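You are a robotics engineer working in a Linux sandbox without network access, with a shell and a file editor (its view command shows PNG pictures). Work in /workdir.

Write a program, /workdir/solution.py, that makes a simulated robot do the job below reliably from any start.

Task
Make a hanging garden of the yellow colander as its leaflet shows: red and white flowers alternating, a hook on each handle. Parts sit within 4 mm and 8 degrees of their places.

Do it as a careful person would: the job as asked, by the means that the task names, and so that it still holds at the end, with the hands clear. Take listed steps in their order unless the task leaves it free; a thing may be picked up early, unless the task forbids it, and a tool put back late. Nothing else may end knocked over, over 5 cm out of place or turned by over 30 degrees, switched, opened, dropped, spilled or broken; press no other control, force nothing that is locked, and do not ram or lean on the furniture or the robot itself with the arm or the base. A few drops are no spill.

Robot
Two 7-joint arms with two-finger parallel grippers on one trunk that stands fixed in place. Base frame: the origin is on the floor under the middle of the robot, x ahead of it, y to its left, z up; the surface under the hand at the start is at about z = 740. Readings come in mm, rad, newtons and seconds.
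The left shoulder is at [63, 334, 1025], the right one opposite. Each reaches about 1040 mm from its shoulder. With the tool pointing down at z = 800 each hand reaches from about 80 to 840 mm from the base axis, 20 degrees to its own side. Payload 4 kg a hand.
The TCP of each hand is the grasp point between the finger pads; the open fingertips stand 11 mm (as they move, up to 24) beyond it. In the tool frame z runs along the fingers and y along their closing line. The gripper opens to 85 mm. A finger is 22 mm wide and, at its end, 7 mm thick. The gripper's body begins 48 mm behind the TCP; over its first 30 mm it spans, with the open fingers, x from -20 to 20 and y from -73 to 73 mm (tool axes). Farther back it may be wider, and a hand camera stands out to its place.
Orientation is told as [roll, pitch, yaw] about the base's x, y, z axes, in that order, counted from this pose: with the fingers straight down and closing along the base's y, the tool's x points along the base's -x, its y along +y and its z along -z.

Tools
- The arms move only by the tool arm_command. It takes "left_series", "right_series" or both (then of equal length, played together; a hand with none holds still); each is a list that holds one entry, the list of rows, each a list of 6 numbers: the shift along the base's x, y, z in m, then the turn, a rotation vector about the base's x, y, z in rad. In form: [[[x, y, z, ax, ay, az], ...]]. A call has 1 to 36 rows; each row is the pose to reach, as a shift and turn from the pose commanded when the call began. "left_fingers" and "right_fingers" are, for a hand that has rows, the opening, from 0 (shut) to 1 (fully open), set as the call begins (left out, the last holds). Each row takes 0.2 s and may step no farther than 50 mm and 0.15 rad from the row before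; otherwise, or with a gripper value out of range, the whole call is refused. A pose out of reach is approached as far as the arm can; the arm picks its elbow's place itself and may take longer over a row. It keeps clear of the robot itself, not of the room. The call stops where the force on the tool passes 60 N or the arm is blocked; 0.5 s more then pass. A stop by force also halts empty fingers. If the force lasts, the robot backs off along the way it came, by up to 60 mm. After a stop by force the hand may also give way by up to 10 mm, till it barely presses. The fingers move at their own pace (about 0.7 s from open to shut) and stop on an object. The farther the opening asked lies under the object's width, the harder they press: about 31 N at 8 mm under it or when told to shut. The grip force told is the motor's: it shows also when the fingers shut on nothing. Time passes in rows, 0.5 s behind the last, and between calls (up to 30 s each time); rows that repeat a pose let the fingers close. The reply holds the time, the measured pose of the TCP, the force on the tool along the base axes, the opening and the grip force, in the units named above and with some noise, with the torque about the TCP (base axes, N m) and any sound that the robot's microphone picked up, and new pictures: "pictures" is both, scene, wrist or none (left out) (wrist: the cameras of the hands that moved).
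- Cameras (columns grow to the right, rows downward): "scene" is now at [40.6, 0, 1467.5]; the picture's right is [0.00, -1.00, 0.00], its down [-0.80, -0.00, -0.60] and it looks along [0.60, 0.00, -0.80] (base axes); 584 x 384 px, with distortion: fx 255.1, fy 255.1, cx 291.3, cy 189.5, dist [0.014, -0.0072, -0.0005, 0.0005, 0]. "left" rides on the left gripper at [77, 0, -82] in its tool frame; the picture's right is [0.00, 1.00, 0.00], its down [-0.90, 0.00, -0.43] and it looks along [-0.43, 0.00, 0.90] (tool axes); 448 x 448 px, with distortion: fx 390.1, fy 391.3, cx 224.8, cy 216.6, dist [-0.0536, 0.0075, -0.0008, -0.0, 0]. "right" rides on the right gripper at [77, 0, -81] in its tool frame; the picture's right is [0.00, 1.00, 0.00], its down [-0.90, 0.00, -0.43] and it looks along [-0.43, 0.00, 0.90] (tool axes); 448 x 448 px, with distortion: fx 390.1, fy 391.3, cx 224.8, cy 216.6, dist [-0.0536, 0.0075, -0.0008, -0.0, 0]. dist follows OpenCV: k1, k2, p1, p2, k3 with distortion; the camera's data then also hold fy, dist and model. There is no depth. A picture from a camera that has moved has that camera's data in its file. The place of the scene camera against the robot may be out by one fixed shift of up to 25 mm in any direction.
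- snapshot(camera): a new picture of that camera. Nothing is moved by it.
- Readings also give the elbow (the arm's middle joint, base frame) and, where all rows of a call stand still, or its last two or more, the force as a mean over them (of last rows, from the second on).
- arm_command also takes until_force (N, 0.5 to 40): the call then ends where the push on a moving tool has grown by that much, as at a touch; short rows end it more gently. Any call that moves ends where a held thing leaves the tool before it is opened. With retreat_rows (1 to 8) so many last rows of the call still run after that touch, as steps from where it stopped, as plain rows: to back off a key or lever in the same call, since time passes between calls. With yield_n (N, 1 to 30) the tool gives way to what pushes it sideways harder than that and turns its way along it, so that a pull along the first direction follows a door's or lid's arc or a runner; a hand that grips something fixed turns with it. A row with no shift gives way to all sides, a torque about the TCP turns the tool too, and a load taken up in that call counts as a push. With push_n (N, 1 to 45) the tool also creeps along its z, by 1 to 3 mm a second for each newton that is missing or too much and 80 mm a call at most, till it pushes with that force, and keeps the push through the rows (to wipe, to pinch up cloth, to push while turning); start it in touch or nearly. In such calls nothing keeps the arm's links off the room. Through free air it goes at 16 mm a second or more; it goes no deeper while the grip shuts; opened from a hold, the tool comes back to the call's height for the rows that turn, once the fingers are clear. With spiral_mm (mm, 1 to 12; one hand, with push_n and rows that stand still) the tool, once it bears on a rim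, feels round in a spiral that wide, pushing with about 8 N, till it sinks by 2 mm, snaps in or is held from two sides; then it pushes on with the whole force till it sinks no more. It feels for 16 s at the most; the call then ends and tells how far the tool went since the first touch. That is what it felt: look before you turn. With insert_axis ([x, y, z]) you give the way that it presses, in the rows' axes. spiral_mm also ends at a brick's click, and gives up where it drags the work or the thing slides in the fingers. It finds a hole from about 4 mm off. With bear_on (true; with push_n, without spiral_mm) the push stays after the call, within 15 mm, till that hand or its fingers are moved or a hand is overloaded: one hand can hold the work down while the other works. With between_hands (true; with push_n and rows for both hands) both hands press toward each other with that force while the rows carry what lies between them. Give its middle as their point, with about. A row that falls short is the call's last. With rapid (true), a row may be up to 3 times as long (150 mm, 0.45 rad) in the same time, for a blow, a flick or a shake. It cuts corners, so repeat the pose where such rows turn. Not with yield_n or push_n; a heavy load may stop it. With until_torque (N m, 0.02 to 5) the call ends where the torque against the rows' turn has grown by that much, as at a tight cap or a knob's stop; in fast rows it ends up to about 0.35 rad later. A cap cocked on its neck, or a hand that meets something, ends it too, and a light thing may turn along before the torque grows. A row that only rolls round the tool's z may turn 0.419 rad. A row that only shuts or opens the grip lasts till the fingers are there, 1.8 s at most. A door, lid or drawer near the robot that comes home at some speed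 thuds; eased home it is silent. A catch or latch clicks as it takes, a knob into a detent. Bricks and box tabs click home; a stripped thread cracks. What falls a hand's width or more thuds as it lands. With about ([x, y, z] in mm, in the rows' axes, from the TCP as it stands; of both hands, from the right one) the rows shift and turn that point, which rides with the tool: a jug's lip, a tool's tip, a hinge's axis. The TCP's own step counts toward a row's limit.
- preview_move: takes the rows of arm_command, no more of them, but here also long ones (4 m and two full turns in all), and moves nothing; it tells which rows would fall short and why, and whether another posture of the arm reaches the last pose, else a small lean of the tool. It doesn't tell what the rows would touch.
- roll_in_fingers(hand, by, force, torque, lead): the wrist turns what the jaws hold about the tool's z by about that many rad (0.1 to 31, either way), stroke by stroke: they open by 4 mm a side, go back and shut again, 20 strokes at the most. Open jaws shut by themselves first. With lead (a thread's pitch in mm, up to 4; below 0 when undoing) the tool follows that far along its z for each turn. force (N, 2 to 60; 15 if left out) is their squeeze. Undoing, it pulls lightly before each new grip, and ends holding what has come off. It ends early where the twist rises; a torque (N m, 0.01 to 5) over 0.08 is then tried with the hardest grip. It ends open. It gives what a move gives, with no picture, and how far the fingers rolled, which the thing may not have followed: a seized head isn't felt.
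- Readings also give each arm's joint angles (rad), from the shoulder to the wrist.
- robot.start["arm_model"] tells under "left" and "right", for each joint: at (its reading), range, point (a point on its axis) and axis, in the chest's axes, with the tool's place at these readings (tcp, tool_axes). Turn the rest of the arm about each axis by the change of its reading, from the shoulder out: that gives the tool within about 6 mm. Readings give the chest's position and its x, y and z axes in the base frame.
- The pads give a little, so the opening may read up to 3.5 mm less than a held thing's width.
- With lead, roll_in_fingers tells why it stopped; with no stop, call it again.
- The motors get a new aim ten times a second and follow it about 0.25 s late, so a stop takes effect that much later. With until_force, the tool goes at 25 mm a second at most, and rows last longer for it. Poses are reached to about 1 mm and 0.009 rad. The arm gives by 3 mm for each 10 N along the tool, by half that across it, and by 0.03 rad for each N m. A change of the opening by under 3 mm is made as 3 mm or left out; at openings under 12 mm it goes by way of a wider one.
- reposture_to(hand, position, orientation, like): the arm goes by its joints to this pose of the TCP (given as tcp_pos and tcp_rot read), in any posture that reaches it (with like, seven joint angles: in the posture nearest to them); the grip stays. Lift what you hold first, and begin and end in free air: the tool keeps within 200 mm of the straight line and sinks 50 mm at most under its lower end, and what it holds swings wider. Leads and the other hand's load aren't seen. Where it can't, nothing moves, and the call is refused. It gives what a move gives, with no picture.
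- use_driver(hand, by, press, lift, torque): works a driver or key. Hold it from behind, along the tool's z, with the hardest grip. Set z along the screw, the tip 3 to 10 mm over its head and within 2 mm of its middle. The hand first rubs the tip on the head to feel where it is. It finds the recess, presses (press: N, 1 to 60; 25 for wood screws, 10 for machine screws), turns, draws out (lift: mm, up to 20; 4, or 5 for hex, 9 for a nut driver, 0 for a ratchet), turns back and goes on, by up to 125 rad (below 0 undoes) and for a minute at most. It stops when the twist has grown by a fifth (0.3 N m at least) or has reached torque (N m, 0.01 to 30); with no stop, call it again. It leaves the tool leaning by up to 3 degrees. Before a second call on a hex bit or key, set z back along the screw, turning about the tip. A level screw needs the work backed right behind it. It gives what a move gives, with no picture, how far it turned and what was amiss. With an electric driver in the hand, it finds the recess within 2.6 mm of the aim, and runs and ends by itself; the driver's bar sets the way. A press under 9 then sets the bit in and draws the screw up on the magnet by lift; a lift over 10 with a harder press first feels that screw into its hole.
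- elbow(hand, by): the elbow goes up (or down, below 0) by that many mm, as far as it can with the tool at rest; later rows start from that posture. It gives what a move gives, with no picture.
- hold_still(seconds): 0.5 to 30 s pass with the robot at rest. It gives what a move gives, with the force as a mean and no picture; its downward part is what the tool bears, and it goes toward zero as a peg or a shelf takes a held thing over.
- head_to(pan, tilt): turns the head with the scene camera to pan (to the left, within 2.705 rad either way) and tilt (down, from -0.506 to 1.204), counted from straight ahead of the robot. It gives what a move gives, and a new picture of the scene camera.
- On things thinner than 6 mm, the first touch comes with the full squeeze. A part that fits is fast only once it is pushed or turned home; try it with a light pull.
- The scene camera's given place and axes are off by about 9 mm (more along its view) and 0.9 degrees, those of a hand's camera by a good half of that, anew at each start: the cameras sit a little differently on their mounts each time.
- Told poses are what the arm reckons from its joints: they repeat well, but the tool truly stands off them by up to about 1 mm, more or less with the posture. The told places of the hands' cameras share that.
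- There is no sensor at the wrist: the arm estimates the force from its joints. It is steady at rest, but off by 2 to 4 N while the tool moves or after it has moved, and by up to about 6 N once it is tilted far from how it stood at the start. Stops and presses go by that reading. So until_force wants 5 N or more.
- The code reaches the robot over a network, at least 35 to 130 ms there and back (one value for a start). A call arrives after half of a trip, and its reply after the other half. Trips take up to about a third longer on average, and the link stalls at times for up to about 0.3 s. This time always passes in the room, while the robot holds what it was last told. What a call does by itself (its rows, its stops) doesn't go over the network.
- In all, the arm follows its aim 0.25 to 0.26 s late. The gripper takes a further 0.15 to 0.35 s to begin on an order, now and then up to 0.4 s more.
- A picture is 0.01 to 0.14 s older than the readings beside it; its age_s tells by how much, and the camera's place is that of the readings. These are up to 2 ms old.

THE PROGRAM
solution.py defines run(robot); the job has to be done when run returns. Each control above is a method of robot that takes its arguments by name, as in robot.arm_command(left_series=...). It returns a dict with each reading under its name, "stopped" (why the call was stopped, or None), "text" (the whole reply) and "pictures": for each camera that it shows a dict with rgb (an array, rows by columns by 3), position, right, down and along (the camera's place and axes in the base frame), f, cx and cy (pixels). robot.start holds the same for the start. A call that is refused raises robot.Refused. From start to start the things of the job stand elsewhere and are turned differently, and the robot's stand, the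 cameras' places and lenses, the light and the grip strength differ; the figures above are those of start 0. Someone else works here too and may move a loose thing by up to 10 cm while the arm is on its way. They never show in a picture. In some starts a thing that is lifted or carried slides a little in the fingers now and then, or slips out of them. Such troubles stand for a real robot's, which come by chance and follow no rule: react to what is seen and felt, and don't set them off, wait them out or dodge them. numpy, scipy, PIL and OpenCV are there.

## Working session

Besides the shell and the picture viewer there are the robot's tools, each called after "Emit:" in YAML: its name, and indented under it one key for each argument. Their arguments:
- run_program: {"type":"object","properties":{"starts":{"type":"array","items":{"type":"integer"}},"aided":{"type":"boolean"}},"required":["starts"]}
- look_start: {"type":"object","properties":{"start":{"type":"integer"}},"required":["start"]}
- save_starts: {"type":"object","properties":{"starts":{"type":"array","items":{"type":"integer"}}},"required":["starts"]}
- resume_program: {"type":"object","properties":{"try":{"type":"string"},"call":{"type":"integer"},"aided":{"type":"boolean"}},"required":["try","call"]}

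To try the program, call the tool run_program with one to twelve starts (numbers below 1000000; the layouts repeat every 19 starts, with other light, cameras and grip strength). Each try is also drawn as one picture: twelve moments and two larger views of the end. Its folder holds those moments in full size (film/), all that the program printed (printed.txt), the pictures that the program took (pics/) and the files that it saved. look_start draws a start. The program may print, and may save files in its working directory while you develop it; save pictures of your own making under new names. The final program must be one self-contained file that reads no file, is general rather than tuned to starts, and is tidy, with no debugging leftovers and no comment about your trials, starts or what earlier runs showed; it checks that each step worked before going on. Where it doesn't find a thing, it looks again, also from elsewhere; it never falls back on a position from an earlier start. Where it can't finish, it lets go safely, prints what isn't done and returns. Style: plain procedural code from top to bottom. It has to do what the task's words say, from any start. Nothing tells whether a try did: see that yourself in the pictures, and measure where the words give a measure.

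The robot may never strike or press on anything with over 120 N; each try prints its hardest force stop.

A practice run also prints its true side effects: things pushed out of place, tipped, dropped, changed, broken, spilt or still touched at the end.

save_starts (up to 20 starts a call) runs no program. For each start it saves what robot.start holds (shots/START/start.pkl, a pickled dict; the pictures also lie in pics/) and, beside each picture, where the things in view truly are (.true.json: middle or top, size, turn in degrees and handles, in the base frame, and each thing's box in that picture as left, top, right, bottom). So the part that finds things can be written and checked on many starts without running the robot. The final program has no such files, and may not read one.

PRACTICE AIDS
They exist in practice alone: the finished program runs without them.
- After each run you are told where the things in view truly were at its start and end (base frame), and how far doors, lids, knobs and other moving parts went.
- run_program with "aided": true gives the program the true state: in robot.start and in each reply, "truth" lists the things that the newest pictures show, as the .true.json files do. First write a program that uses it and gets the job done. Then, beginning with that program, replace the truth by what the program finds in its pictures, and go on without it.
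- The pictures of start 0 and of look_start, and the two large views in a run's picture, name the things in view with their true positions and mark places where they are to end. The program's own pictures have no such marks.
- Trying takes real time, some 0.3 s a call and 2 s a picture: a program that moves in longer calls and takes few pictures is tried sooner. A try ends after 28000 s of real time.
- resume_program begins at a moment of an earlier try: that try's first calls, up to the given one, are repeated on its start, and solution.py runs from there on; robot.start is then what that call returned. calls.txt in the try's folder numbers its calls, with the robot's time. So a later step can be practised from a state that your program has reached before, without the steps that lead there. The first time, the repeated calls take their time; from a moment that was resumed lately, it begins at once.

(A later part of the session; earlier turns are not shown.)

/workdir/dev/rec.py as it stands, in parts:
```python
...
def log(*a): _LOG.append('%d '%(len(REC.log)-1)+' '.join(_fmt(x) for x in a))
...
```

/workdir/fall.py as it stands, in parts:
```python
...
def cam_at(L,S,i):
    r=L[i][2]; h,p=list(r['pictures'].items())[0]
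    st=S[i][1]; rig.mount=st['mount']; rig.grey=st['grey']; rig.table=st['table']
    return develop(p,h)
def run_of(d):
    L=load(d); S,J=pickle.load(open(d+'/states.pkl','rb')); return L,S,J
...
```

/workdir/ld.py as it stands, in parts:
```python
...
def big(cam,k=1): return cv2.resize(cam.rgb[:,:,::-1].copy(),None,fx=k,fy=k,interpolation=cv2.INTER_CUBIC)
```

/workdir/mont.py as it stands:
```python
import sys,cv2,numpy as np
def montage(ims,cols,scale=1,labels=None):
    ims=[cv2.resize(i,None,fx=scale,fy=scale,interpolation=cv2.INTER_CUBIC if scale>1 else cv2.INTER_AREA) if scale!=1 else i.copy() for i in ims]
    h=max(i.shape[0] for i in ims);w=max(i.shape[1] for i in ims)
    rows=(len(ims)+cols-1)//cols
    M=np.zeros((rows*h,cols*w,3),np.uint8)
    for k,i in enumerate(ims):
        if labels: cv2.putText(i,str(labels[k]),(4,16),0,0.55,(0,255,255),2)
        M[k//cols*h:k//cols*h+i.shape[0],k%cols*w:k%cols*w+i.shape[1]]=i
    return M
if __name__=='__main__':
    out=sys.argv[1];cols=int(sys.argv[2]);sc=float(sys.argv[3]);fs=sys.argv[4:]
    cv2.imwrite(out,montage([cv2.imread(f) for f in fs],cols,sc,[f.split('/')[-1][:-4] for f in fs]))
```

```bash
cd /workdir; cat dev/f_job.py dev/z_run.py dev/rec.py
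```

```text
# ---------------------------------------------------------------- following the colander

def garden_edges():
    """What is seen of the garden from above, in the frame of the disc."""
    kinds = [kind for kind, _ in job.done]
    curves = [ring(121, 129, count=96).reshape(4, 24, 3)]
    for hole in range(6):
        filling = [kind for kind, k in job.done if k == hole]
        rims = PARTS["pot"].outline + PARTS["pot"].seat * UP if filling else ring(24.5, 130.5)[None]
        curves.append(rims[:1 if len(filling) > 1 else 2] + HOLES[hole])
    top = [kind for kind in ("disc", "cup", "stopper") if kind in kinds][-1]
    curves.append(PARTS[top].outline[top == "disc":][:2] + PARTS[top].seat * UP)
    return np.vstack(curves)


def follow_colander(cam):
    """Update the colander's pose from a picture. Returns how far it was off, or None if it is not seen."""
    if ("disc", None) in job.done:
        curves, yaw = garden_edges(), job.yaw + job.skew
        shifts = lattice(np.arange(-112, 113, 4), np.arange(-112, 113, 4), [0])
        scores = agreement(cam, standing(curves[:, ::2], shifts + (*job.at[:2], yaw), rig.table), 2.5)
        start = shifts[np.argmax(scores * (1 + 0.3 * (np.abs(shifts).max(1) < 6)))] + (*job.at[:2], yaw)
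        pose, score = fit_edges([cam], lambda p: standing(curves, p, rig.table), start, [1.5, 1.5, 0.02], 1.5)
        place, yaw = pose, pose[2] - job.skew
        log('  garden', pose[:2] - job.at[:2], np.degrees(yaw - job.yaw), score)  #DEV
        if score < 0.12:
            return None
    else:
        fit = fit_drain_holes([cam], rig.mount[cam.hand], False)
        log('  drain', fit and (fit[0] - job.at, np.degrees(wrap(fit[1] - job.yaw, np.pi / 3))))  #DEV
        if fit is None:
            return None
        place, yaw = fit[0], job.yaw + wrap(fit[1] - job.yaw, np.pi / 3)
    off = apart(place, job.at)
    job.at, job.yaw = np.array([*place[:2], rig.table]), yaw
    return off


def refind_colander(hand):
    """Look for the colander from higher up, with an empty hand."""
    for spin in (0.0, 0.8, -0.8):
        if follow_colander(view(hand, job.at + 100 * UP, 400, spin)) is not None:
            return
    raise RuntimeError("the colander was lost from sight")


# ---------------------------------------------------------------- taking a part and setting it down

def nearest(things, point, limit):
    return min((thing for thing in things if apart(thing.at, point) < limit),
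               key=lambda thing: apart(thing.at, point), default=None)


def pick(thing, plan):
    """Grip a standing thing and lift it. Returns its pose in the tool's frame, or None."""
    shape, hand, attitude = PARTS[thing.kind], plan.hand, (plan.heading, plan.lean)
    width, opened, shut = shape.jaws
    take_turn(hand)
    set_fingers(hand, opened)
    high = grip_point(shape, thing.at, *attitude) + (190 if thing.kind == "disc" else 135 - shape.low) * UP
    if cross(hand, high, *attitude) or move(hand, within_reach(hand, high, *attitude), *attitude):
        raise RuntimeError("the %s arm was stopped on its way" % hand)
    if thing.at[2] < rig.table + 5:
        job.loose = [other for other in job.loose if other is not thing]
        seen = nearest([other for other in note_things(snapshot(hand)) if other.kind == thing.kind], thing.at, 10)
        log('  seen', seen and (seen.at - thing.at, seen.score))  #DEV
        if seen is None:
            note_things(view(hand, thing.at, 450))
            return None
        thing = seen
        if clearance(obstacles(thing), hand, grip_point(shape, thing.at, *attitude), *attitude, opened) < 4 < plan.take_merit - 8:
            return None
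    if move(hand, grip_point(shape, thing.at, *attitude) + (shape.height - shape.low + 14) * UP, *attitude, until_force=10):
        return None
    freedoms = [shift((1.2, 0, 0)), shift((0, 1.2, 0))] + [twist(0.03 * UP)] * (shape.period > 0)
    place, axes, score = fit_pose(snapshot(hand), shape.outline, thing.at, turn(thing.yaw), thing.at, freedoms, 1.0)
    log('  close', place - thing.at, score, true(thing.kind, place))  #DEV
    if score < 0.6 * shape.least:
        return None
    goal = grip_point(shape, place, *attitude)
    move(hand, goal + (shape.height - shape.low + 6) * UP, *attitude)
    move(hand, goal, *attitude, step=10, until_force=8)
    if tool_frame(hand)[0][2] > goal[2] + 3:
        log('  stopped early', tool_frame(hand)[0] - goal, rig.reading["stopped"])  #DEV
        return None
    held = set_fingers(hand, shut)
    log('  grip', held, rig.reading[hand + "_gripper_force"], tool_frame(hand)[0] - goal)  #DEV
    if not (shut - 3 if thing.kind in ('pad', 'red', 'white') else width - 7) < held < width + 6:
        set_fingers(hand, opened)
        return None
    job.loose = [other for other in job.loose if other is not thing]
    pos, tool = tool_frame(hand)
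    load = SimpleNamespace(kind=thing.kind, hand=hand, foot=(place - pos) @ tool * (1, 0, 1), axes=tool.T @ axes, width=held)
    look_at_load(SimpleNamespace(**vars(load)), snapshot(hand))  #DEV
    stopped = move(hand, pos + 50 * UP, step=15, settle=0)
    if stopped:
        snapshot(hand)  #DEV
        log('  lift stopped', stopped[:60], tool_frame(hand)[0] - pos, true(thing.kind, place, True))  #DEV
        set_fingers(hand, 85)
        job.loose = [other for other in job.loose if other is not thing]
        note_things(view(hand, place, 400))
        log('  after', true(thing.kind, place, True))  #DEV
        return None
    return load


def look_at_load(load, cam):
    """Measure how the thing sits in the fingers. False if it is not there."""
    shape, (pos, tool) = PARTS[load.kind], tool_frame(load.hand)
    foot, axes = pos + tool @ load.foot, tool @ load.axes
    freedoms = [shift(2 * tool[:, 0]), shift(0.6 * tool[:, 1]), shift(2 * tool[:, 2]), twist(0.05 * tool[:, 1])]
    place, axes, score = fit_pose(cam, shape.outline, foot, axes, foot + axes[:, 2] * shape.height,
                                  freedoms + [twist(0.03 * axes[:, 2])] * (shape.period > 0), 1.2)
    log('  load', (place - foot) @ tool, np.degrees(Rotation.from_matrix(tool.T @ axes @ load.axes.T).as_rotvec()), score, rig.reading[load.hand + "_opening"], true(load.kind, foot))  #DEV
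    return True


def set_down(load, heading, seat_at):
    """Carry the load to its seat, lower it till it bears and let go. False if it was lost on the way."""
    shape, hand = PARTS[load.kind], load.hand
    for attempt in range(6):
        lean = np.arctan2(load.axes[0, 2], -load.axes[2, 2])
        if load.kind == "disc":
            heading += wrap(job.yaw - bearing(tool_axes(heading, lean) @ load.axes[:, 0]), np.pi / 3)
        offset = tool_axes(heading, lean) @ load.foot
        goal = seat_at() - offset
        if attempt == 0:
            stopped = cross(hand, goal, heading, lean, shape.radius, -offset[2])
        else:
            stopped = move(hand, within_reach(hand, np.append(goal[:2], tool_frame(hand)[0][2]), heading, lean), heading, lean)
        if stopped:
            snapshot(hand)  #DEV
            log('  carry stopped', stopped, tool_frame(hand)[0], true(load.kind, tool_frame(hand)[0], True))  #DEV
            return False
        cam = snapshot(hand)
        if not look_at_load(load, cam):
            return False
        if follow_colander(cam) is None and apart(seat_at(), job.at) < 100:
            refind_colander(OTHER[hand])
        if apart(seat_at() - offset, goal) < 6:
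            break
    goal = seat_at() - offset
    entry = {"pad": 30, "cup": 62, "pot": 41, "red": 50, "white": 50}.get(load.kind, 10) + 10
    move_exactly(hand, goal + entry * UP, heading, lean, step=20)
    look_at_load(load, snapshot(hand))  #DEV
    move(hand, goal - 1.5 * UP, heading, lean, step=8, until_force=8)
    log('  down', tool_frame(hand)[0] - goal, rig.reading["stopped"], rig.reading[hand + "_contact_force"])  #DEV
    set_fingers(hand, shape.jaws[0] + 12 + 10 * (shape.radius == 25 and shape.height > 90))
    move(hand, within_reach(hand, goal + 80 * UP, heading, lean), step=20)
    return True


def seated(kind, hole, cam):
    """The thing at a seat as a picture shows it, and whether it sits well."""
    shape = PARTS[kind]
    follow_colander(cam)
    seat = seat_of(kind, hole)
    rough = nearest(find_upright(kind, cam, seat[2]), seat, 25) if shape.period and kind != "disc" else None
    freedoms = [shift((1.5, 0, 0)), shift((0, 1.5, 0)), shift(2 * UP)] + [twist(0.03 * UP)] * (shape.period > 0)
    place, axes, score = fit_pose(cam, shape.outline, rough.at if rough else seat, turn(rough.yaw if rough else job.yaw), seat, freedoms, 1.2)
    log('  seated', place - seat, np.degrees(wrap(bearing(axes[:, 0]) - job.yaw, np.pi / 3)), score, true(kind, seat))  #DEV
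    if kind == "disc":
        job.skew = wrap(bearing(axes[:, 0]) - job.yaw, np.pi / 3)
    return True


def clear_the_way(thing, seat, hole):
    """Set aside the loose part that most hinders taking a thing. False if that does not help."""
    def gain(other):
        loose, job.loose = job.loose, [one for one in job.loose if one is not other]
        plan = plan_transfer(thing, seat, hole)
        job.loose = loose
        return plan.take_merit if plan else -np.inf

    near = [other for other in job.loose if 0 < apart(other.at, thing.at) < 190 and PARTS[other.kind].radius < 50]
    blocker = max(near, key=gain, default=None)
    if blocker is None or gain(blocker) < 14:
        return False
    spot = free_spot(blocker.at)
    plan = plan_transfer(blocker, spot, -1)
    log('aside', blocker.kind, spot, plan)  #DEV
    load = plan and pick(blocker, plan)
    if load and set_down(load, plan.put_heading, lambda: spot):
        note_things(view(plan.hand, spot, 350))
    return plan is not None


def put_in(kind, hole=None):
    """Bring one part of a kind to its seat."""
    for _ in range(4):
        if not any(thing.kind == kind for thing in job.loose):
            for hand in sorted(SHOULDER, key=lambda hand: hand not in rig.out):
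                if not any(thing.kind == kind for thing in job.loose):
                    survey(hand)
        seat = seat_of(kind, hole)
        plans = [(plan_transfer(thing, seat, hole), thing) for thing in job.loose if thing.kind == kind]
        plans = [(plan, thing) for plan, thing in plans if plan]
        if not plans:
            break
        plan, thing = max(plans, key=lambda pair: pair[0].merit + 10 * (pair[0].hand in rig.out))
        log(kind, hole, thing.at[:2], plan.hand, np.degrees([plan.heading, plan.put_heading]).round(), plan.lean, plan.take_merit, plan.merit, rig.reading["time_s"])  #DEV
        if plan.take_merit < 10 and clear_the_way(thing, seat, hole):
            continue
        load = pick(thing, plan)
        if load and set_down(load, plan.put_heading, lambda: seat_of(kind, hole)):
            if seated(kind, hole, snapshot(plan.hand)):
                job.done.append((kind, hole))
                return
    print("skipped", kind, hole)  #DEV
    return  #DEV
    raise RuntimeError("the %s could not be put in" % kind)

# ---------------------------------------------------------------- the job

def run(robot):
    rig.robot, rig.reading, rig.out = robot, robot.start, {"left", "right"}
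    rig.table = 740.0
    rig.mount = {hand: np.zeros(6) for hand in SHOULDER}
    rig.grey = {hand: np.zeros(2) for hand in SHOULDER}
    job.loose, job.done, job.skew = [], [], 0.0
    try:
        measure_colander()
        take_stock()
        for kind in ("pad", "disc", "cup"):
            put_in(kind)
        holes = sorted(range(6), key=lambda hole: -apart(seat_of("pot", hole), SHOULDER["right"]))
        for hole in holes:
            put_in("pot", hole)
        for hole in holes:
            put_in(("red", "white")[hole % 2], hole)
        put_in("stopper")
        for side in (0, 1):
            hang_hook(side)
    except RuntimeError as trouble:
        print("Not done:", trouble)
    park("left")
    park("right")


# ---- development recorder
import pickle as _pk, traceback as _tb, copy as _cp
_LOG=[]
def _fmt(v):
    if isinstance(v,(float,np.floating)): return '%.2f'%v
    if isinstance(v,np.ndarray): return '['+' '.join('%.1f'%x for x in v.ravel())+']'
    if isinstance(v,(list,tuple)): return '('+', '.join(_fmt(x) for x in v)+')'
    if isinstance(v,SimpleNamespace): return _fmt([(k,x) for k,x in vars(v).items()])
    return str(v)
def log(*a): _LOG.append('%d '%(len(REC.log)-1)+' '.join(_fmt(x) for x in a))
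_NAMES={'pad':'drain pad','disc':'cork','cup':'watering cup','pot':'little clay pot','stopper':'stopper','red':'red fl','white':'white fl','hook':'steel hook','colander':'colander'}
def true(kind,foot,fresh=False):
    T=[r['truth'] for n,k,r in REC.log if r.get('truth')]
    if not T: return ''
    T=[t for t in T[-1] if _NAMES[kind] in t['name']]
    if not T: return 'T none'
    t=min(T,key=lambda t:np.linalg.norm(np.array(t['centre'])-foot-[0,0,t['size'][2]/2]))
    return 'T%s yaw %.0f tilt %d'%(_fmt(np.array([*t['centre'][:2],t['foot_top_z'][0]])-foot),t['yaw'],t['tilt'])
class _Rec:
    def __init__(s,robot):
        s._r=robot; s.start=robot.start; s.Refused=robot.Refused; s.log=[('start',{},robot.start)]; s.states={}
    def __getattr__(s,n):
        f=getattr(s._r,n)
        def g(**k):
            r=f(**k); s.log.append((n,k,r))
            if r.get('stopped') and not k.get('until_force'): log('STOP',n,r['stopped'])
            if n=='snapshot': s.states[len(s.log)-1]=_cp.deepcopy(({a:b for a,b in vars(job).items() if a not in('leaflet','clutter')},{a:b for a,b in vars(rig).items() if a not in ('robot','reading')}))
            return r
        return g
_run=run
def run(robot):
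    global REC
    REC=_Rec(robot)
    try: _run(REC)
    except Exception: print(_tb.format_exc()[-700:])
    finally:
        _pk.dump(REC.log,open('log.pkl','wb')); open('log.txt','w').write('\n'.join(_LOG)+'\n')
        _pk.dump((REC.states,vars(job)),open('states.pkl','wb'))
```

```bash
cd /workdir; cat dev/g_hooks.py; cat lg.py fall.py ld.py tr.py
```

```text
# ---------------------------------------------------------------- the hooks

def hook_edges():
    """Both edges of a hook's wire, top half first: from the top loop's centre, with x toward its tip."""
    angles = np.linspace(-0.1, np.pi + 0.73, 21)
    halves = []
    for radius in (12.0, 8.0):
        arc = radius * np.c_[np.cos(angles), 0 * angles, np.sin(angles)]
        halves.append(np.vstack([arc, arc[-1] + np.outer(np.arange(1, 6) / 5, (7.45, 0, -8.33))]))
    return np.array(halves + [-half - 30 * UP for half in halves])


def read_block(hand):
    """Look at the block from the side. Returns it and its hooks, each with its loop's centre and its tip's yaw."""
    block = next(thing for thing in job.loose if thing.kind == "block")
    side = wrap(block.yaw + np.pi / 2 - outward(hand, block.at), np.pi)
    cam = view(hand, block.at + 35 * UP, 270, side, 1.0)
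    block = nearest(note_things(cam, ["block"]), block.at, 30)
    hooks = []
    for along in (32.5, -32.5):
        loop = block.at + along * level(block.yaw) + 45 * UP
        fits = [fit_pose(cam, hook_edges()[:2], loop, turn(yaw), loop - 35 * UP,
                         [shift(0.5 * level(yaw)), twist(0.025 * level(yaw))], 0.6) + (yaw,)
                for yaw in (block.yaw, block.yaw + np.pi)]
        log('  slot', [(f[0] - loop, f[2]) for f in fits], block.score, true('hook', loop))  #DEV
        score, yaw = max((fit[2], fit[3]) for fit in fits)
        if score > 0.2:
            hooks.append(SimpleNamespace(at=loop, yaw=yaw))
    return block, hooks


def hook_grip(loop, heading, lean):
    """Where the TCP goes to pinch the top of a hook's loop."""
    return loop - tool_axes(heading, lean)[:, 2] * (3.5 + fingertip(4))


def handle_at(side):
    return job.at + 136.6 * level(job.yaw + side * np.pi) + 126 * UP


def plan_hook(block, hook, side):
    """The hand and attitude to take a hook with. The hand's camera is on the side of the tip, or opposite."""
    plans, points = [], obstacles(block)
    beside_bar = points[np.linalg.norm((points - handle_at(side))[:, :2], axis=1) > 14]
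    for hand, flip, lean in [(hand, flip, lean) for hand in SHOULDER for flip in (0, np.pi) for lean in (-0.25, 0, 0.15, 0.3, 0.45, 0.6)]:
        take = best_attitude(hand, lambda h, t: hook_grip(hook.at, h, t), [(hook.yaw + flip, lean)], points, 25, 35)
        put = best_attitude(hand, lambda h, t: hook_grip(handle_at(side) + 3 * UP, h, t),
                            [(job.yaw + side * np.pi + np.pi + flip, lean)], beside_bar, 16, 50)
        if take[1] is not None and put[1] is not None:
            plans.append(SimpleNamespace(merit=take[0] + put[0] - 8 * abs(lean - 0.1), hand=hand, flip=flip, lean=lean, parts=(take[0], put[0])))
    return max(plans, key=lambda plan: plan.merit, default=None)


def show_hook(hand, flip, lean):
    """Hold the hook up before the other hand's camera."""
    side = np.sign(SHOULDER[hand][1])
    loop = np.array([500.0, side * 120, rig.table + 290])
    pos = hook_grip(loop, 0.0, lean)
    if cross(hand, pos, 0.0, lean, 15, 70):
        return None
    other, attitude = OTHER[hand], (side * np.pi / 2, 1.3)
    rig.out.add(other)
    swing(other, loop - 20 * UP - tool_axes(*attitude) @ (CAMERA_AT + CAMERA_ALONG * 200), *attitude)
    cam = snapshot(other)
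    tool = tool_frame(hand)[1]
    loop = tool_frame(hand)[0] + tool[:, 2] * (3.5 + fingertip(4))
    place, axes, score = fit_pose(cam, hook_edges()[1:], loop, turn(flip), loop + 8 * UP,
                                  [shift((1.5, 0, 0)), shift(1.5 * UP), twist((0, 0.06, 0))], 1.0)
    log('  shown', place - loop, np.degrees(Rotation.from_matrix(axes @ turn(-flip)).as_rotvec()), score, true('hook', loop))  #DEV
    park(other)


def hang_hook(side):
    set_fingers("right", 85)
    refind_colander("right")
    log('  colander', true('colander', job.at), np.degrees(job.yaw))  #DEV
    block, hooks = read_block("right")
    plans = [(plan_hook(block, hook, side), hook) for hook in hooks]
    if not any(pair[0] for pair in plans):
        raise RuntimeError("no hook can be reached")
    plan, hook = max([pair for pair in plans if pair[0]], key=lambda pair: pair[0].merit)
    log('hook', side, plan)  #DEV
    hand, heading, lean = plan.hand, hook.yaw + plan.flip, plan.lean
    goal = hook_grip(hook.at, heading, lean)
    take_turn(hand)
    set_fingers(hand, 25)
    cross(hand, goal, heading, lean)
    move_exactly(hand, goal + 35 * UP, heading, lean)
    place, axes, score = fit_pose(snapshot(hand), PARTS["block"].outline, block.at, turn(block.yaw), hook.at,
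                                  [shift((1, 0, 0)), shift((0, 1, 0)), twist(0.01 * UP)], 1.0)
    log('  block', place - block.at, np.degrees(wrap(bearing(axes[:, 0]) - block.yaw)), score)  #DEV
    goal = goal + place + axes @ turn(-block.yaw) @ (hook.at - block.at) - hook.at
    move_exactly(hand, goal + 15 * UP, heading, lean)
    move(hand, goal, heading, lean, step=5, until_force=8)
    log('  grip', set_fingers(hand, 0), tool_frame(hand)[0] - goal)  #DEV
    snapshot(hand)  #DEV
    log('  lift', move(hand, goal + 35 * UP, step=8))  #DEV
    show_hook(hand, plan.flip, lean)
    out = level(job.yaw + side * np.pi)
    heading = job.yaw + side * np.pi + np.pi + plan.flip
    log('  carry', cross(hand, hook_grip(handle_at(side) + 22 * out, heading, lean), heading, lean, 15, 70))  #DEV
    cam = snapshot(hand)
    before = handle_at(side)
    place, axes, score = fit_pose(cam, np.vstack([handle_edges()[6 * side:][:6], ring(121, 129, count=96).reshape(4, 24, 3)]), job.at, turn(job.yaw), before,
                                  [shift((1, 0, 0)), shift((0, 1, 0)), twist(0.01 * UP)], 1.0)
    bar = place + axes @ turn(-job.yaw) @ (before - job.at)
    log('  handle', bar - before, score, true('hook', tool_frame(hand)[0] + tool_frame(hand)[1][:, 2] * (3.5 + fingertip(4)) - 42 * UP))  #DEV
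    bar = before
    move_exactly(hand, hook_grip(bar + 22 * out + 50 * UP, heading, lean), heading, lean)
    snapshot(hand)  #DEV
    move_exactly(hand, hook_grip(bar + 22 * out + 28 * UP, heading, lean), heading, lean, step=10)
    for outside, above in ((13.2, 17.8), (3.9, 7.3), (0, 2.5)):
        stopped = move(hand, hook_grip(bar + outside * out + above * UP, heading, lean), heading, lean, step=4, until_force=6)
        log('  in', stopped, rig.reading[hand + "_contact_force"])  #DEV
    set_fingers(hand, 16)
    move(hand, within_reach(hand, tool_frame(hand)[0] + 50 * UP, heading, lean), step=12)
    set_fingers(hand, 85)
    snapshot(hand)  #DEV
    for spin in (1, -1):  #DEV
        spin = wrap(bearing(out) + spin * 2.0 - outward(hand, bar))  #DEV
        if abs(spin) < 2.2:  #DEV
            view(hand, bar, 260, spin, 0.9)  #DEV
            log('  hung', true('hook', bar - 49.25 * UP + 3 * UP), true('colander', job.at))  #DEV
            break  #DEV
import pickle,glob,numpy as np,cv2
from mont import montage
def load(n):
    d=glob.glob(f'/workdir/runs/{n:03d}_*')[0] if isinstance(n,int) else n
    return pickle.load(open(d+'/log.pkl','rb'))
def pics(log):
    return [(i,c,p,r) for i,(n,k,r) in enumerate(log) for c,p in r.get('pictures',{}).items()]
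def bgr(p): return p['rgb'][:,:,::-1].copy()
from ld import *
import re,pickle,os
def cam_at(L,S,i):
    r=L[i][2]; h,p=list(r['pictures'].items())[0]
    st=S[i][1]; rig.mount=st['mount']; rig.grey=st['grey']; rig.table=st['table']
    return develop(p,h)
def run_of(d):
    L=load(d); S,J=pickle.load(open(d+'/states.pkl','rb')); return L,S,J
def fallen(ds):
    out=[]
    for d in ds:
        L,S,J=run_of(d)
        for l in open(d+'/log.txt'):
            m=re.match(r'(\d+) pic (\S+) \((.*?)\) (\S+) (\S+)',l)
            if m: out.append(SimpleNamespace(d=d[-2:],i=int(m[1]),kind=m[2],c=np.array(m[3].split(','),float),yaw=float(m[4]),tilt=int(m[5]),cam=cam_at(L,S,int(m[1])),truth=L[int(m[1])][2]['truth'],table=rig.table))
    return out
def crop(cam,c,half=65,size=300):
    q=project(cam,c); h=int(390*half/np.linalg.norm(c-cam.at))
    return cv2.resize(cv2.getRectSubPix(big(cam),(2*h,2*h),tuple(map(float,q))),(size,size),interpolation=cv2.INTER_CUBIC)
import sys,glob
from lg import *
np.set_printoptions(precision=2,suppress=True,linewidth=200)
for f in sorted(glob.glob('/workdir/dev/[a-n]_*.py')): exec(compile(open(f).read(),f,'exec'))
rig.table=740.
log=lambda *a:None
rig.mount={};rig.grey={}
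def grey_of(P):
    im=np.vstack([p['rgb'][:290:4,::4].reshape(-1,3) for p in P]).astype(float)+8
    uv=np.log(im[:,[0,2]]/im[:,[1]]); return np.median(uv[(np.abs(uv).max(1)<0.35)&(im.max(1)<230)],0)
_D=None
def cams_of(s,h):
    global _D
    if _D is None: _D=pickle.load(open('/workdir/cache.pkl','rb'))
    if h not in _D[s]: return []
    d=_D[s][h]; rig.mount[h]=d['mount']; rig.grey[h]=grey_of(d['P'][:6])
    return [develop(p,h) for p in d['P']]
STARTS=[95,96,97,98,99,100,101,102,103,104,105,106,107,108,109,110,130,112,113,134]
def draw(im,cam,curves,col=(0,255,255),k=1):
    for q in project(cam,curves).reshape(-1,2): cv2.circle(im,tuple(int(round((v+.5)*k-.5)) for v in q),1,col,-1)
def big(cam,k=1): return cv2.resize(cam.rgb[:,:,::-1].copy(),None,fx=k,fy=k,interpolation=cv2.INTER_CUBIC)
import json,glob,numpy as np
def truth(s):
    T=[]
    for d in glob.glob('/workdir/shots/*'):
        if int(d.split('/')[-1])%19!=s%19: continue
        for f in glob.glob(d+'/pics/*.true.json'):
            for t in json.load(open(f))['things']:
                if not any(u['name']==t['name'] and np.hypot(u['centre'][0]-t['centre'][0],u['centre'][1]-t['centre'][1])<15 for u in T): T.append(t)
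    return T
if __name__=='__main__':
    names={}
    for s in range(19):
        T=truth(s)
        for t in T: names.setdefault(t['name'],[]).append(t['centre']+[t['yaw']])
        g=lambda n:[(int(t['centre'][0]),int(t['centre'][1])) for t in T if n in t['name']]
        print(s,len(T),'col',g('colander'),'disc',g('cork'),'pad',g('pad'),'cup',g('clay watering'),'st',g('stopper'),'hk',g('hook'),'lf',g('leaf'),len(g('pot'))-1,len(g('flower')))
    for n,v in names.items(): v=np.array(v); print(n,len(v),v.min(0),v.max(0))
```

View /workdir/start0/pics/000_scene.png

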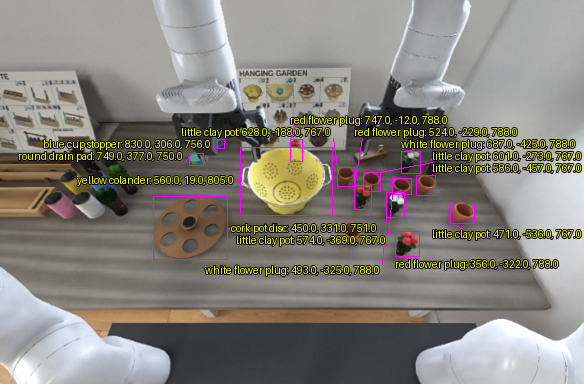

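```bash
cd /workdir; ls runs | tr '\n' ' '; ls runs/015_*/ | head -30; cat runs/015_*7/log.txt | cut -c1-170 | head -150; ls *.png | head -50
```

```text
002_start1 003_start0 004_start3 005_start0 006_start0 007_start0 008_start0 010_start16 010_start21 011_start100 011_start101 011_start102 011_start103 011_start104 011_start95 011_start96 011_start97 011_start98 011_start99 012_start111 012_start115 013_start105 013_start106 013_start107 013_start108 013_start109 013_start110 013_start112 013_start113 013_start130 013_start134 014_start0 014_start2 015_start1 015_start10 015_start11 015_start12 015_start13 015_start3 015_start4 015_start5 015_start6 015_start7 015_start8 015_start9 016_start6 016_start7 017_start4 017_start6 017_start7 018_start14 018_start17 018_start6 018_start8 019_start16 runs/015_start1/:
calls.txt
film
film.png
log.pkl
log.txt
pics
printed.txt
solution.py
states.pkl

runs/015_start10/:
calls.txt
film
film.png
log.pkl
log.txt
pics
printed.txt
solution.py
states.pkl

runs/015_start11/:
calls.txt
film
film.png
log.pkl
log.txt
pics
printed.txt
53 colander [548.0 54.6 739.7] 86.21 [0.2 1.4 0.0]
84 stock ((pot, [823.0 -318.0]), (pot, [741.0 -144.0]), (white, [819.0 -416.0]), (block, [727.0 -295.0]), (white, [665.0 -514.0]), (pot, [375.0 -153.0]), (red, [390.0 -29
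84 pad None [820.1 501.0] left [10.0 330.0] 0.30 25.90 51.49 175.80
89   seen ([0.4 0.8 0.0], 0.79)
91   close [-0.2 0.5 0.0] 0.83 T[-0.3 -1.3 0.3] yaw -61 tilt 0
94 STOP arm_command stopped in row 5 (left hand): the held thing left the tool; the commanded pose is now the measured one
94   grip 48.40 1.10 [0.3 0.3 0.1]
95   load [-8.8 -0.1 6.0] [0.0 -12.1 0.0] 0.72 48.40 T[0.7 -0.5 1.3] yaw -61 tilt 0
100   load [-8.3 0.6 6.7] [0.0 -4.8 -0.0] 0.48 47.90 T[-0.4 -1.0 1.2] yaw -101 tilt 0
100   drain ([-0.3 -0.3 -0.5], 0.05)
104   load [-6.7 -0.5 5.5] [-0.0 -9.2 0.0] 0.57 47.90 T[-0.2 -1.1 1.5] yaw -101 tilt 1
105   down [0.1 -0.4 -1.8] None (0.70, -0.60, 1.90)
108   drain ([0.4 0.3 -0.4], -0.01)
108   seated [0.6 -1.0 -2.3] 0.00 0.83 T[-0.0 -1.6 0.3] yaw -101 tilt 0
108 disc None [489.4 433.0] left [10.0 332.0] 0.30 25.87 51.42 213.00
114   seen ([1.3 0.9 0.0], 0.80)
116   close [-0.1 0.5 0.0] 0.52 T[-0.5 -0.4 0.3] yaw -114 tilt 0
119   grip 52.10 28.00 [-0.4 0.1 -0.5]
120   load [-0.1 -0.2 -0.0] [0.0 -0.3 -0.0] 0.43 52.10 T[-0.5 -0.7 0.3] yaw -114 tilt 0
125   load [0.3 -0.3 0.1] [-0.0 -0.2 0.2] 0.37 52.10 T[-1.1 -0.5 -0.2] yaw -153 tilt 0
125   drain ([-0.3 -0.0 -0.9], 0.01)
128   load [0.5 -0.1 -0.0] [0.0 -0.1 -0.0] 0.36 52.10 T[-0.7 -0.5 -0.1] yaw -153 tilt 0
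129   down [0.0 0.2 -0.2] None (0.00, 1.30, 2.10)
132   drain None
132   seated [0.4 -0.1 -0.3] -0.58 0.62 T[-0.8 -0.6 0.3] yaw -153 tilt 0
132 cup None [765.9 335.9] left [0.0 330.0] 0.30 25.98 51.57 249.80
137   seen ([2.5 0.8 0.0], 0.80)
139   close [0.1 0.0 0.0] 0.83 T[-0.5 -0.6 0.3] yaw 55 tilt 0
142   grip 50.10 24.40 [-0.0 -0.3 0.1]
143   load [1.1 -0.1 -1.2] [0.0 0.2 -0.0] 0.76 50.10 T[-0.5 -0.3 0.3] yaw 55 tilt 0
148   load [0.7 -0.2 -1.6] [0.0 -0.4 0.0] 0.71 50.10 T[-0.3 -0.4 0.5] yaw 25 tilt 0
148   garden [0.5 -0.3] 0.18 0.41
150   load [0.9 -0.5 -1.3] [-0.0 -0.2 0.0] 0.68 50.10 T[-0.4 0.3 0.2] yaw 25 tilt 0
151   down [-0.0 0.1 -0.5] None (-1.60, 1.10, 4.60)
154   garden [0.0 0.2] -0.19 0.47
154   seated [0.8 -0.7 1.6] 0.00 0.77 T[-1.2 -0.5 0.3] yaw 25 tilt 0
154 pot 5 [741.0 -144.1] left [320.0 40.0] 0.45 25.83 47.91 280.60
158   seen ([-2.2 -2.7 0.0], 0.53)
160   close [0.0 -0.1 0.0] 0.53 T[-0.8 -0.0 0.3] yaw -103 tilt 0
163   grip 55.20 23.80 [-0.8 0.3 -0.2]
164   load [-3.8 -0.3 -0.8] [0.0 -4.6 -0.0] 0.54 55.20 T[-0.9 -0.1 0.3] yaw -103 tilt 0
168   load [-2.1 0.2 0.7] [-0.0 -0.0 0.0] 0.50 55.20 T[-0.2 -0.7 0.1] yaw -23 tilt 0
168   garden [-1.9 0.4] -0.03 0.15
170   load [4.7 0.9 -0.5] [-0.0 5.3 0.0] 0.49 55.20 T[-0.9 -1.1 0.4] yaw -22 tilt 0
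171   down [0.2 -0.4 -0.3] None (1.10, -0.20, 3.20)
174   garden [0.0 0.5] 0.00 0.21
174   seated [-0.2 -1.2 -0.5] 0.00 0.55 T[-1.1 -1.3 0.3] yaw -23 tilt 0
174 pot 4 [531.5 -174.6] right [20.0 340.0] 0.30 25.94 46.67 313.60
182   seen ([-2.8 -0.4 0.0], 0.58)
184   close [0.0 0.4 0.0] 0.47 T[-0.7 -0.4 0.3] yaw 152 tilt 0
187   grip 55.70 24.80 [-0.0 0.3 -0.2]
188   load [-6.5 0.4 -1.7] [-0.0 -7.4 0.0] 0.49 55.70 T[-0.6 -0.8 0.3] yaw 152 tilt 0
192   load [-4.7 -0.1 -1.7] [-0.0 -5.8 0.0] 0.46 55.70 T[-0.7 -0.5 -0.0] yaw 112 tilt 0
192   garden [0.8 0.6] 0.52 0.26
194   load [-5.9 0.3 -2.1] [0.0 -7.2 -0.0] 0.47 55.70 T[-0.4 -0.9 -0.2] yaw 112 tilt 0
195   down [-0.2 -0.5 -0.2] None (0.10, 0.40, 2.40)
198   garden [0.0 -0.5] 0.09 0.30
198   seated [0.3 0.0 1.7] 0.00 0.60 T[-0.5 -0.3 0.3] yaw 112 tilt 0
198 pot 0 [374.8 -152.5] right [30.0 130.0] 0.15 25.98 44.65 353.10
203   seen ([-2.0 -2.8 0.0], 0.50)
205   close [-0.4 0.0 0.0] 0.43 T[-0.5 -0.6 0.3] yaw 156 tilt 0
208   grip 56.00 25.90 [0.1 -0.0 0.4]
209   load [-1.5 0.5 -0.4] [-0.0 -1.5 0.0] 0.45 56.00 T[-0.4 -0.7 0.3] yaw 156 tilt 0
214   load [-2.7 0.7 -0.1] [-0.0 -1.7 0.0] 0.39 56.00 T[0.5 0.0 0.1] yaw -104 tilt 0
214   garden [0.2 -1.8] -0.24 0.35
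216   load [-5.8 0.8 -0.9] [0.0 -4.5 -0.0] 0.43 56.00 T[0.2 -0.3 0.3] yaw -104 tilt 0
217   down [0.4 0.3 -0.5] None (1.00, -0.10, 1.10)
220   garden [0.6 -0.6] 0.00 0.37
220   seated [0.8 0.7 1.1] 0.00 0.58 T[-0.1 0.3 0.3] yaw -104 tilt 0
220 pot 3 [823.3 -318.0] right [330.0 280.0] 0.30 24.92 44.16 388.80
225   seen ([-1.5 -0.3 0.0], 0.55)
227   close [-0.5 0.3 0.0] 0.50 T[0.7 -0.9 0.3] yaw 43 tilt 0
230   grip 53.20 28.00 [0.1 0.1 0.5]
231   load [4.0 0.5 -1.4] [0.0 3.0 -0.0] 0.47 53.20 T[-0.2 -0.8 0.3] yaw 42 tilt 1
236   load [-4.5 -2.1 -2.6] [0.0 -5.7 -0.0] 0.43 53.20 T[0.2 -0.5 0.4] yaw -7 tilt 0
236   garden [0.9 2.7] -0.09 0.26
238   load [-1.6 -1.0 -0.9] [0.0 -2.7 -0.0] 0.42 53.20 T[0.4 -1.3 -0.0] yaw -8 tilt 0
239   down [0.3 0.3 -0.1] None (0.20, 1.20, 3.50)
242   garden [-0.5 -0.1] 0.10 0.25
242   seated [1.8 -0.4 1.2] 0.00 0.61 T[0.6 -0.9 0.3] yaw -7 tilt 0
242 pot 1 [614.9 -162.9] right [320.0 10.0] 0.15 24.02 43.66 426.50
246   seen ([-0.9 0.8 0.0], 0.53)
248   close [0.0 0.6 0.0] 0.45 T[-1.0 -0.5 0.3] yaw 91 tilt 0
251   grip 55.70 24.00 [-0.4 0.0 0.6]
252   load [1.5 -0.5 -1.7] [0.0 0.2 -0.0] 0.42 55.70 T[-0.6 0.0 0.3] yaw 91 tilt 0
256   load [1.8 -0.1 -2.2] [0.0 0.4 -0.0] 0.41 55.70 T[-0.6 -0.2 0.1] yaw 141 tilt 1
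256   garden [0.3 -2.0] -0.43 0.27
258   load [3.2 0.5 -2.8] [0.0 1.5 -0.0] 0.41 55.70 T[0.0 0.0 0.4] yaw 141 tilt 0
259   down [0.0 0.4 -0.3] None (0.50, 0.70, 2.90)
262   garden [-0.1 -0.1] -0.09 0.28
262   seated [1.0 0.1 1.1] 0.00 0.54 T[-0.3 -0.6 0.3] yaw 141 tilt 0
262 pot 2 [738.2 22.4] right [90.0 60.0] 0.85 18.47 33.90 456.00
266   seen ([1.6 -0.2 0.0], 0.57)
268   close [0.8 0.0 0.0] 0.50 T[-0.6 -0.2 0.3] yaw 65 tilt 0
271   grip 55.20 24.10 [0.2 0.3 0.2]
272   load [1.8 0.8 -0.6] [-0.0 -0.7 0.0] 0.45 55.20 T[0.2 0.8 0.3] yaw 64 tilt 0
276   load [1.2 0.6 0.8] [-0.0 -0.7 0.0] 0.47 55.20 T[0.4 1.0 0.3] yaw 34 tilt 0
276   garden [0.0 1.1] 0.69 0.41
279   load [1.3 0.7 0.3] [-0.0 -1.2 0.0] 0.50 55.20 T[0.5 1.1 0.1] yaw 35 tilt 0
280   down [-0.2 -0.0 -0.4] None (-0.70, -1.20, 3.00)
283   garden [0.0 -0.5] 0.82 0.43
283   seated [-1.0 2.3 0.8] 0.00 0.56 T[-0.4 1.8 0.3] yaw 34 tilt 0
283 white 5 [565.7 -351.8] right [0.0 60.0] 0.30 25.91 50.83 492.50
288   seen ([-0.7 1.1 0.0], 0.74)
290   close [0.0 0.1 0.0] 0.71 T[-1.0 -0.4 0.3] yaw 18 tilt 0
293 STOP arm_command stopped in row 5 (right hand): the held thing left the tool; the commanded pose is now the measured one
293   grip 39.20 1.70 [0.1 0.4 0.3]
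294   load [-10.9 -1.7 -5.3] [-0.8 -8.5 2.5] 0.34 39.20 T[-0.0 -0.5 0.3] yaw 16 tilt 0
299   load [-13.9 1.1 6.0] [-0.3 -4.3 1.0] 0.39 38.90 T[-0.0 -0.3 -0.3] yaw 76 tilt 0
299   garden [-1.7 0.7] -1.15 0.21
301   load [-23.7 0.8 -0.7] [-0.5 -12.1 1.8] 0.34 38.90 T[-0.1 -0.1 0.2] yaw 77 tilt 0
302   down [0.1 -0.1 -1.5] None (-0.20, -0.30, 1.50)
305   garden [0.1 -0.5] 0.26 0.29
305   seated [0.3 -2.4 -7.7] 8.35 0.45 T[-0.2 -0.8 0.3] yaw 75 tilt 0
305 red 4 [406.8 -450.6] right [340.0 320.0] 0.30 25.98 48.99 530.40
311   seen ([0.8 -1.2 0.0], 0.67)
313   close [-0.2 0.5 0.0] 0.66 T[-0.5 -0.7 0.3] yaw 122 tilt 0
316 STOP arm_command stopped in row 5 (right hand): the held thing left the tool; the commanded pose is now the measured one
316   grip 38.90 2.70 [0.0 -0.1 -0.2]
317   load [-19.7 -2.6 -2.7] [-1.4 -11.8 4.7] 0.37 38.90 T[-0.5 -0.8 0.3] yaw 120 tilt 0
322   load [-19.6 -3.1 -3.1] [-1.3 -12.1 4.4] 0.44 38.90 T[0.6 -1.1 0.2] yaw 100 tilt 0
322   garden [1.3 1.7] -0.10 0.31
324   load [-17.3 -1.4 3.8] [0.6 -6.8 -1.9] 0.32 38.90 T[0.5 -1.2 -0.4] yaw 100 tilt 0
325   down [0.5 -0.3 -0.3] None (-0.70, 1.70, 1.80)
328   garden [-0.5 0.0] -0.09 0.26
328   seated [-0.3 1.2 -5.9] -27.96 0.61 T[0.8 -0.6 0.3] yaw 99 tilt 0
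328 red 0 [626.5 -256.7] right [10.0 350.0] 0.30 25.91 48.83 568.70
334   seen ([0.9 0.8 0.0], 0.70)
336   close [0.2 0.4 0.0] 0.66 T[-0.7 -0.5 0.3] yaw -140 tilt 0
339   grip 39.50 5.90 [0.0 0.2 1.7]
340   load [-13.1 -1.7 -0.7] [-0.3 -7.2 0.9] 0.37 39.50 T[-0.7 -0.6 0.3] yaw -140 tilt 0
345   load [-18.9 -1.7 1.1] [0.2 -9.2 -0.8] 0.35 39.50 T[0.2 -0.3 0.1] yaw -160 tilt 0
345   garden [0.7 -0.5] 0.00 0.41
349   load [-13.8 -1.6 -1.7] [0.1 -7.9 -0.3] 0.36 39.50 T[0.6 -0.6 0.3] yaw -160 tilt 0
350   down [0.5 -0.5 -0.3] None (-0.20, 1.00, 1.80)
353   garden [-0.8 -1.5] 0.00 0.29
353   seated [0.9 0.8 -0.2] 12.79 0.71 T[0.1 0.1 0.3] yaw -160 tilt 0
353 white 3 [665.0 -513.7] right [340.0 90.0] 0.30 25.89 49.44 607.80
360   seen ([1.0 2.7 0.0], 0.71)
362   close [-0.3 0.0 0.0] 0.70 T[-0.7 0.0 0.3] yaw -90 tilt 0
365 STOP arm_command stopped in row 5 (right hand): the held thing left the tool; the commanded pose is now the measured one
365   grip 39.20 2.20 [-0.3 0.1 0.1]
366   load [-17.0 -1.8 4.1] [-0.7 -7.2 2.1] 0.31 39.20 T[-0.8 -0.1 0.3] yaw -90 tilt 0
371   load [-12.8 2.2 -0.1] [1.9 -6.6 -6.1] 0.22 38.40 T[8.6 132.9 -131.4] yaw 75 tilt 0
371   garden [1.7 1.8] -0.10 0.44
374   load [-24.6 2.3 -14.0] [-0.3 -10.9 0.8] 0.23 38.40 T[7.7 131.3 -59.3] yaw 75 tilt 0
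375   down [0.5 -0.5 -1.2] None (0.40, 0.50, 1.70)
378   garden [-0.1 -0.4] 0.10 0.33
378   seated [4.0 4.3 -1.5] 3.40 0.32 T[6.8 132.1 0.3] yaw 75 tilt 0
378 white 1 [819.3 -416.4] right [350.0 20.0] 0.30 25.88 50.65 645.20ls: cannot access '*.png': No such file or directory
```

```bash
cd /workdir; python - <<'E'
from fall import *
import mont,inspect
print(inspect.getsource(mont))
L,S,J=run_of('runs/015_start7')
ims=[]
for i in (95,100,120,125,143,148,164,168,294,299,366,371):
    ims.append(cv2.resize(big(cam_at(L,S,i)),(336,336)))
for l in open('runs/015_start7/log.txt'):
    if 'stopper' in l: print(l)
cv2.imwrite('/tmp/m.png',np.vstack([np.hstack(ims[k:k+4]) for k in (0,4,8)]))
E
tail -42 runs/015_start7/log.txt | cut -c1-200
```

```text
import sys,cv2,numpy as np
def montage(ims,cols,scale=1,labels=None):
    ims=[cv2.resize(i,None,fx=scale,fy=scale,interpolation=cv2.INTER_CUBIC if scale>1 else cv2.INTER_AREA) if scale!=1 else i.copy() for i in ims]
    h=max(i.shape[0] for i in ims);w=max(i.shape[1] for i in ims)
    rows=(len(ims)+cols-1)//cols
    M=np.zeros((rows*h,cols*w,3),np.uint8)
    for k,i in enumerate(ims):
        if labels: cv2.putText(i,str(labels[k]),(4,16),0,0.55,(0,255,255),2)
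        M[k//cols*h:k//cols*h+i.shape[0],k%cols*w:k%cols*w+i.shape[1]]=i
    return M
if __name__=='__main__':
    out=sys.argv[1];cols=int(sys.argv[2]);sc=float(sys.argv[3]);fs=sys.argv[4:]
    cv2.imwrite(out,montage([cv2.imread(f) for f in fs],cols,sc,[f.split('/')[-1][:-4] for f in fs]))

84 stock ((pot, [823.0 -318.0]), (pot, [741.0 -144.0]), (white, [819.0 -416.0]), (block, [727.0 -295.0]), (white, [665.0 -514.0]), (pot, [375.0 -153.0]), (red, [390.0 -290.0]), (red, [630.0 -257.0]), (red, [407.0 -451.0]), (pot, [532.0 -175.0]), (white, [566.0 -352.0]), (pot, [618.0 -162.0]), (stopper, [745.0 104.0]), (pot, [738.0 22.0]), (cup, [766.0 336.0]), (pad, [820.0 501.0]), (disc, [489.0 433.0])) 209

427 stopper None [746.0 103.8] left [270.0 330.0] 0.45 22.10 46.49 717.70

427   seated [4.3 -4.3 -4.7] -1.58 0.28 T[-0.7 -0.9 0.3] yaw 143 tilt 0
427 stopper None [746.0 103.8] left [270.0 330.0] 0.45 22.10 46.49 717.70
435   seen ([0.8 -0.9 0.0], 0.71)
437   close [0.0 0.0 0.0] 0.70 T[-0.8 0.0 0.3] yaw -177 tilt 0
440   grip 16.00 28.90 [-0.3 0.1 0.6]
441   load [-0.7 -0.4 -1.0] [-0.0 -2.2 -0.0] 0.57 16.00 T[-0.6 0.0 0.3] yaw -177 tilt 0
445   load [-1.5 0.1 -1.0] [0.0 -7.7 -0.0] 0.52 16.00 T[-1.0 -0.5 0.1] yaw -117 tilt 0
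445   garden [0.2 0.1] -1.15 0.30
448   load [-0.9 0.0 -0.9] [0.0 -2.6 -0.0] 0.55 16.00 T[-1.4 -0.4 0.3] yaw -116 tilt 1
449   down [-0.3 -0.7 -0.3] None (1.60, 1.80, 2.30)
452   garden [-0.1 0.0] 0.00 0.29
452   seated [-0.3 -0.8 -0.6] 0.00 0.75 T[-1.4 -0.9 0.3] yaw -117 tilt 0
459   garden [0.1 0.2] 0.52 0.41
459   colander T[-2.5 -1.1 0.3] yaw -93 tilt 0 86.67
463   slot (([2.7 -0.8 -0.1], 0.51), ([0.1 -0.2 -0.0], 0.19)) 0.61 T[-1.5 -1.2 -41.7] yaw -104 tilt 3
463   slot (([-0.7 0.2 -0.0], 0.48), ([-0.9 0.1 -0.0], 0.32)) 0.61 T[15.6 61.5 -41.7] yaw -104 tilt 3
463 hook 0 ((merit, 19.62), (hand, right), (flip, 3.14), (lean, 0.15), (parts, (22.31, -2.29)))
468   block [-0.5 -0.3 0.0] 0.24 0.56
472   grip 3.90 [0.1 0.3 -0.1]
474   lift None
479   shown [3.0 0.0 3.6] [-0.0 2.6 0.0] 0.34 T[231.1 -146.4 -286.4] yaw -104 tilt 3
482   carry None
483   handle [1.1 -1.8 0.0] 0.30 T[206.1 -446.0 -221.6] yaw -104 tilt 3
487   in None (1.00, 1.20, 1.30)
488   in None (1.60, -0.10, 0.80)
489   in None (-0.30, 1.10, -0.10)
497   hung T[173.6 -457.5 -76.5] yaw -104 tilt 3 T[-2.5 -1.1 0.3] yaw -93 tilt 0
501   garden [-0.9 0.1] 0.45 0.42
501   colander T[-1.6 -1.2 0.3] yaw -93 tilt 0 87.13
505   slot (([2.6 -1.1 -0.1], 0.55), ([-0.0 -0.6 -0.0], 0.17)) 0.69 T[-1.5 -1.4 -41.7] yaw -104 tilt 3
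505   slot (([-0.7 -0.8 -0.0], 0.13), ([-0.6 -0.4 -0.0], 0.12)) 0.69 T[15.2 61.5 -41.7] yaw -104 tilt 3
505 hook 1 ((merit, 17.63), (hand, right), (flip, 0), (lean, 0), (parts, (22.92, -4.49)))
512   block [-0.9 -1.0 0.0] 0.12 0.59
515   grip 3.90 [-0.3 0.5 -0.5]
517   lift None
522   shown [0.6 0.0 0.8] [-0.0 1.6 -0.0] 0.43 T[-1.1 -0.2 -41.0] yaw 180 tilt 1
525   carry None
526   handle [-0.8 0.8 0.0] 0.38 T[-0.4 -1.2 1.4] yaw -93 tilt 1
531   in None (0.50, 0.40, -0.40)
532   in None (0.80, -0.80, 0.00)
533   in None (0.60, 0.80, -0.80)
541   hung T[0.3 0.2 -1.5] yaw -93 tilt 3 T[-1.6 -1.2 0.3] yaw -93 tilt 0
```

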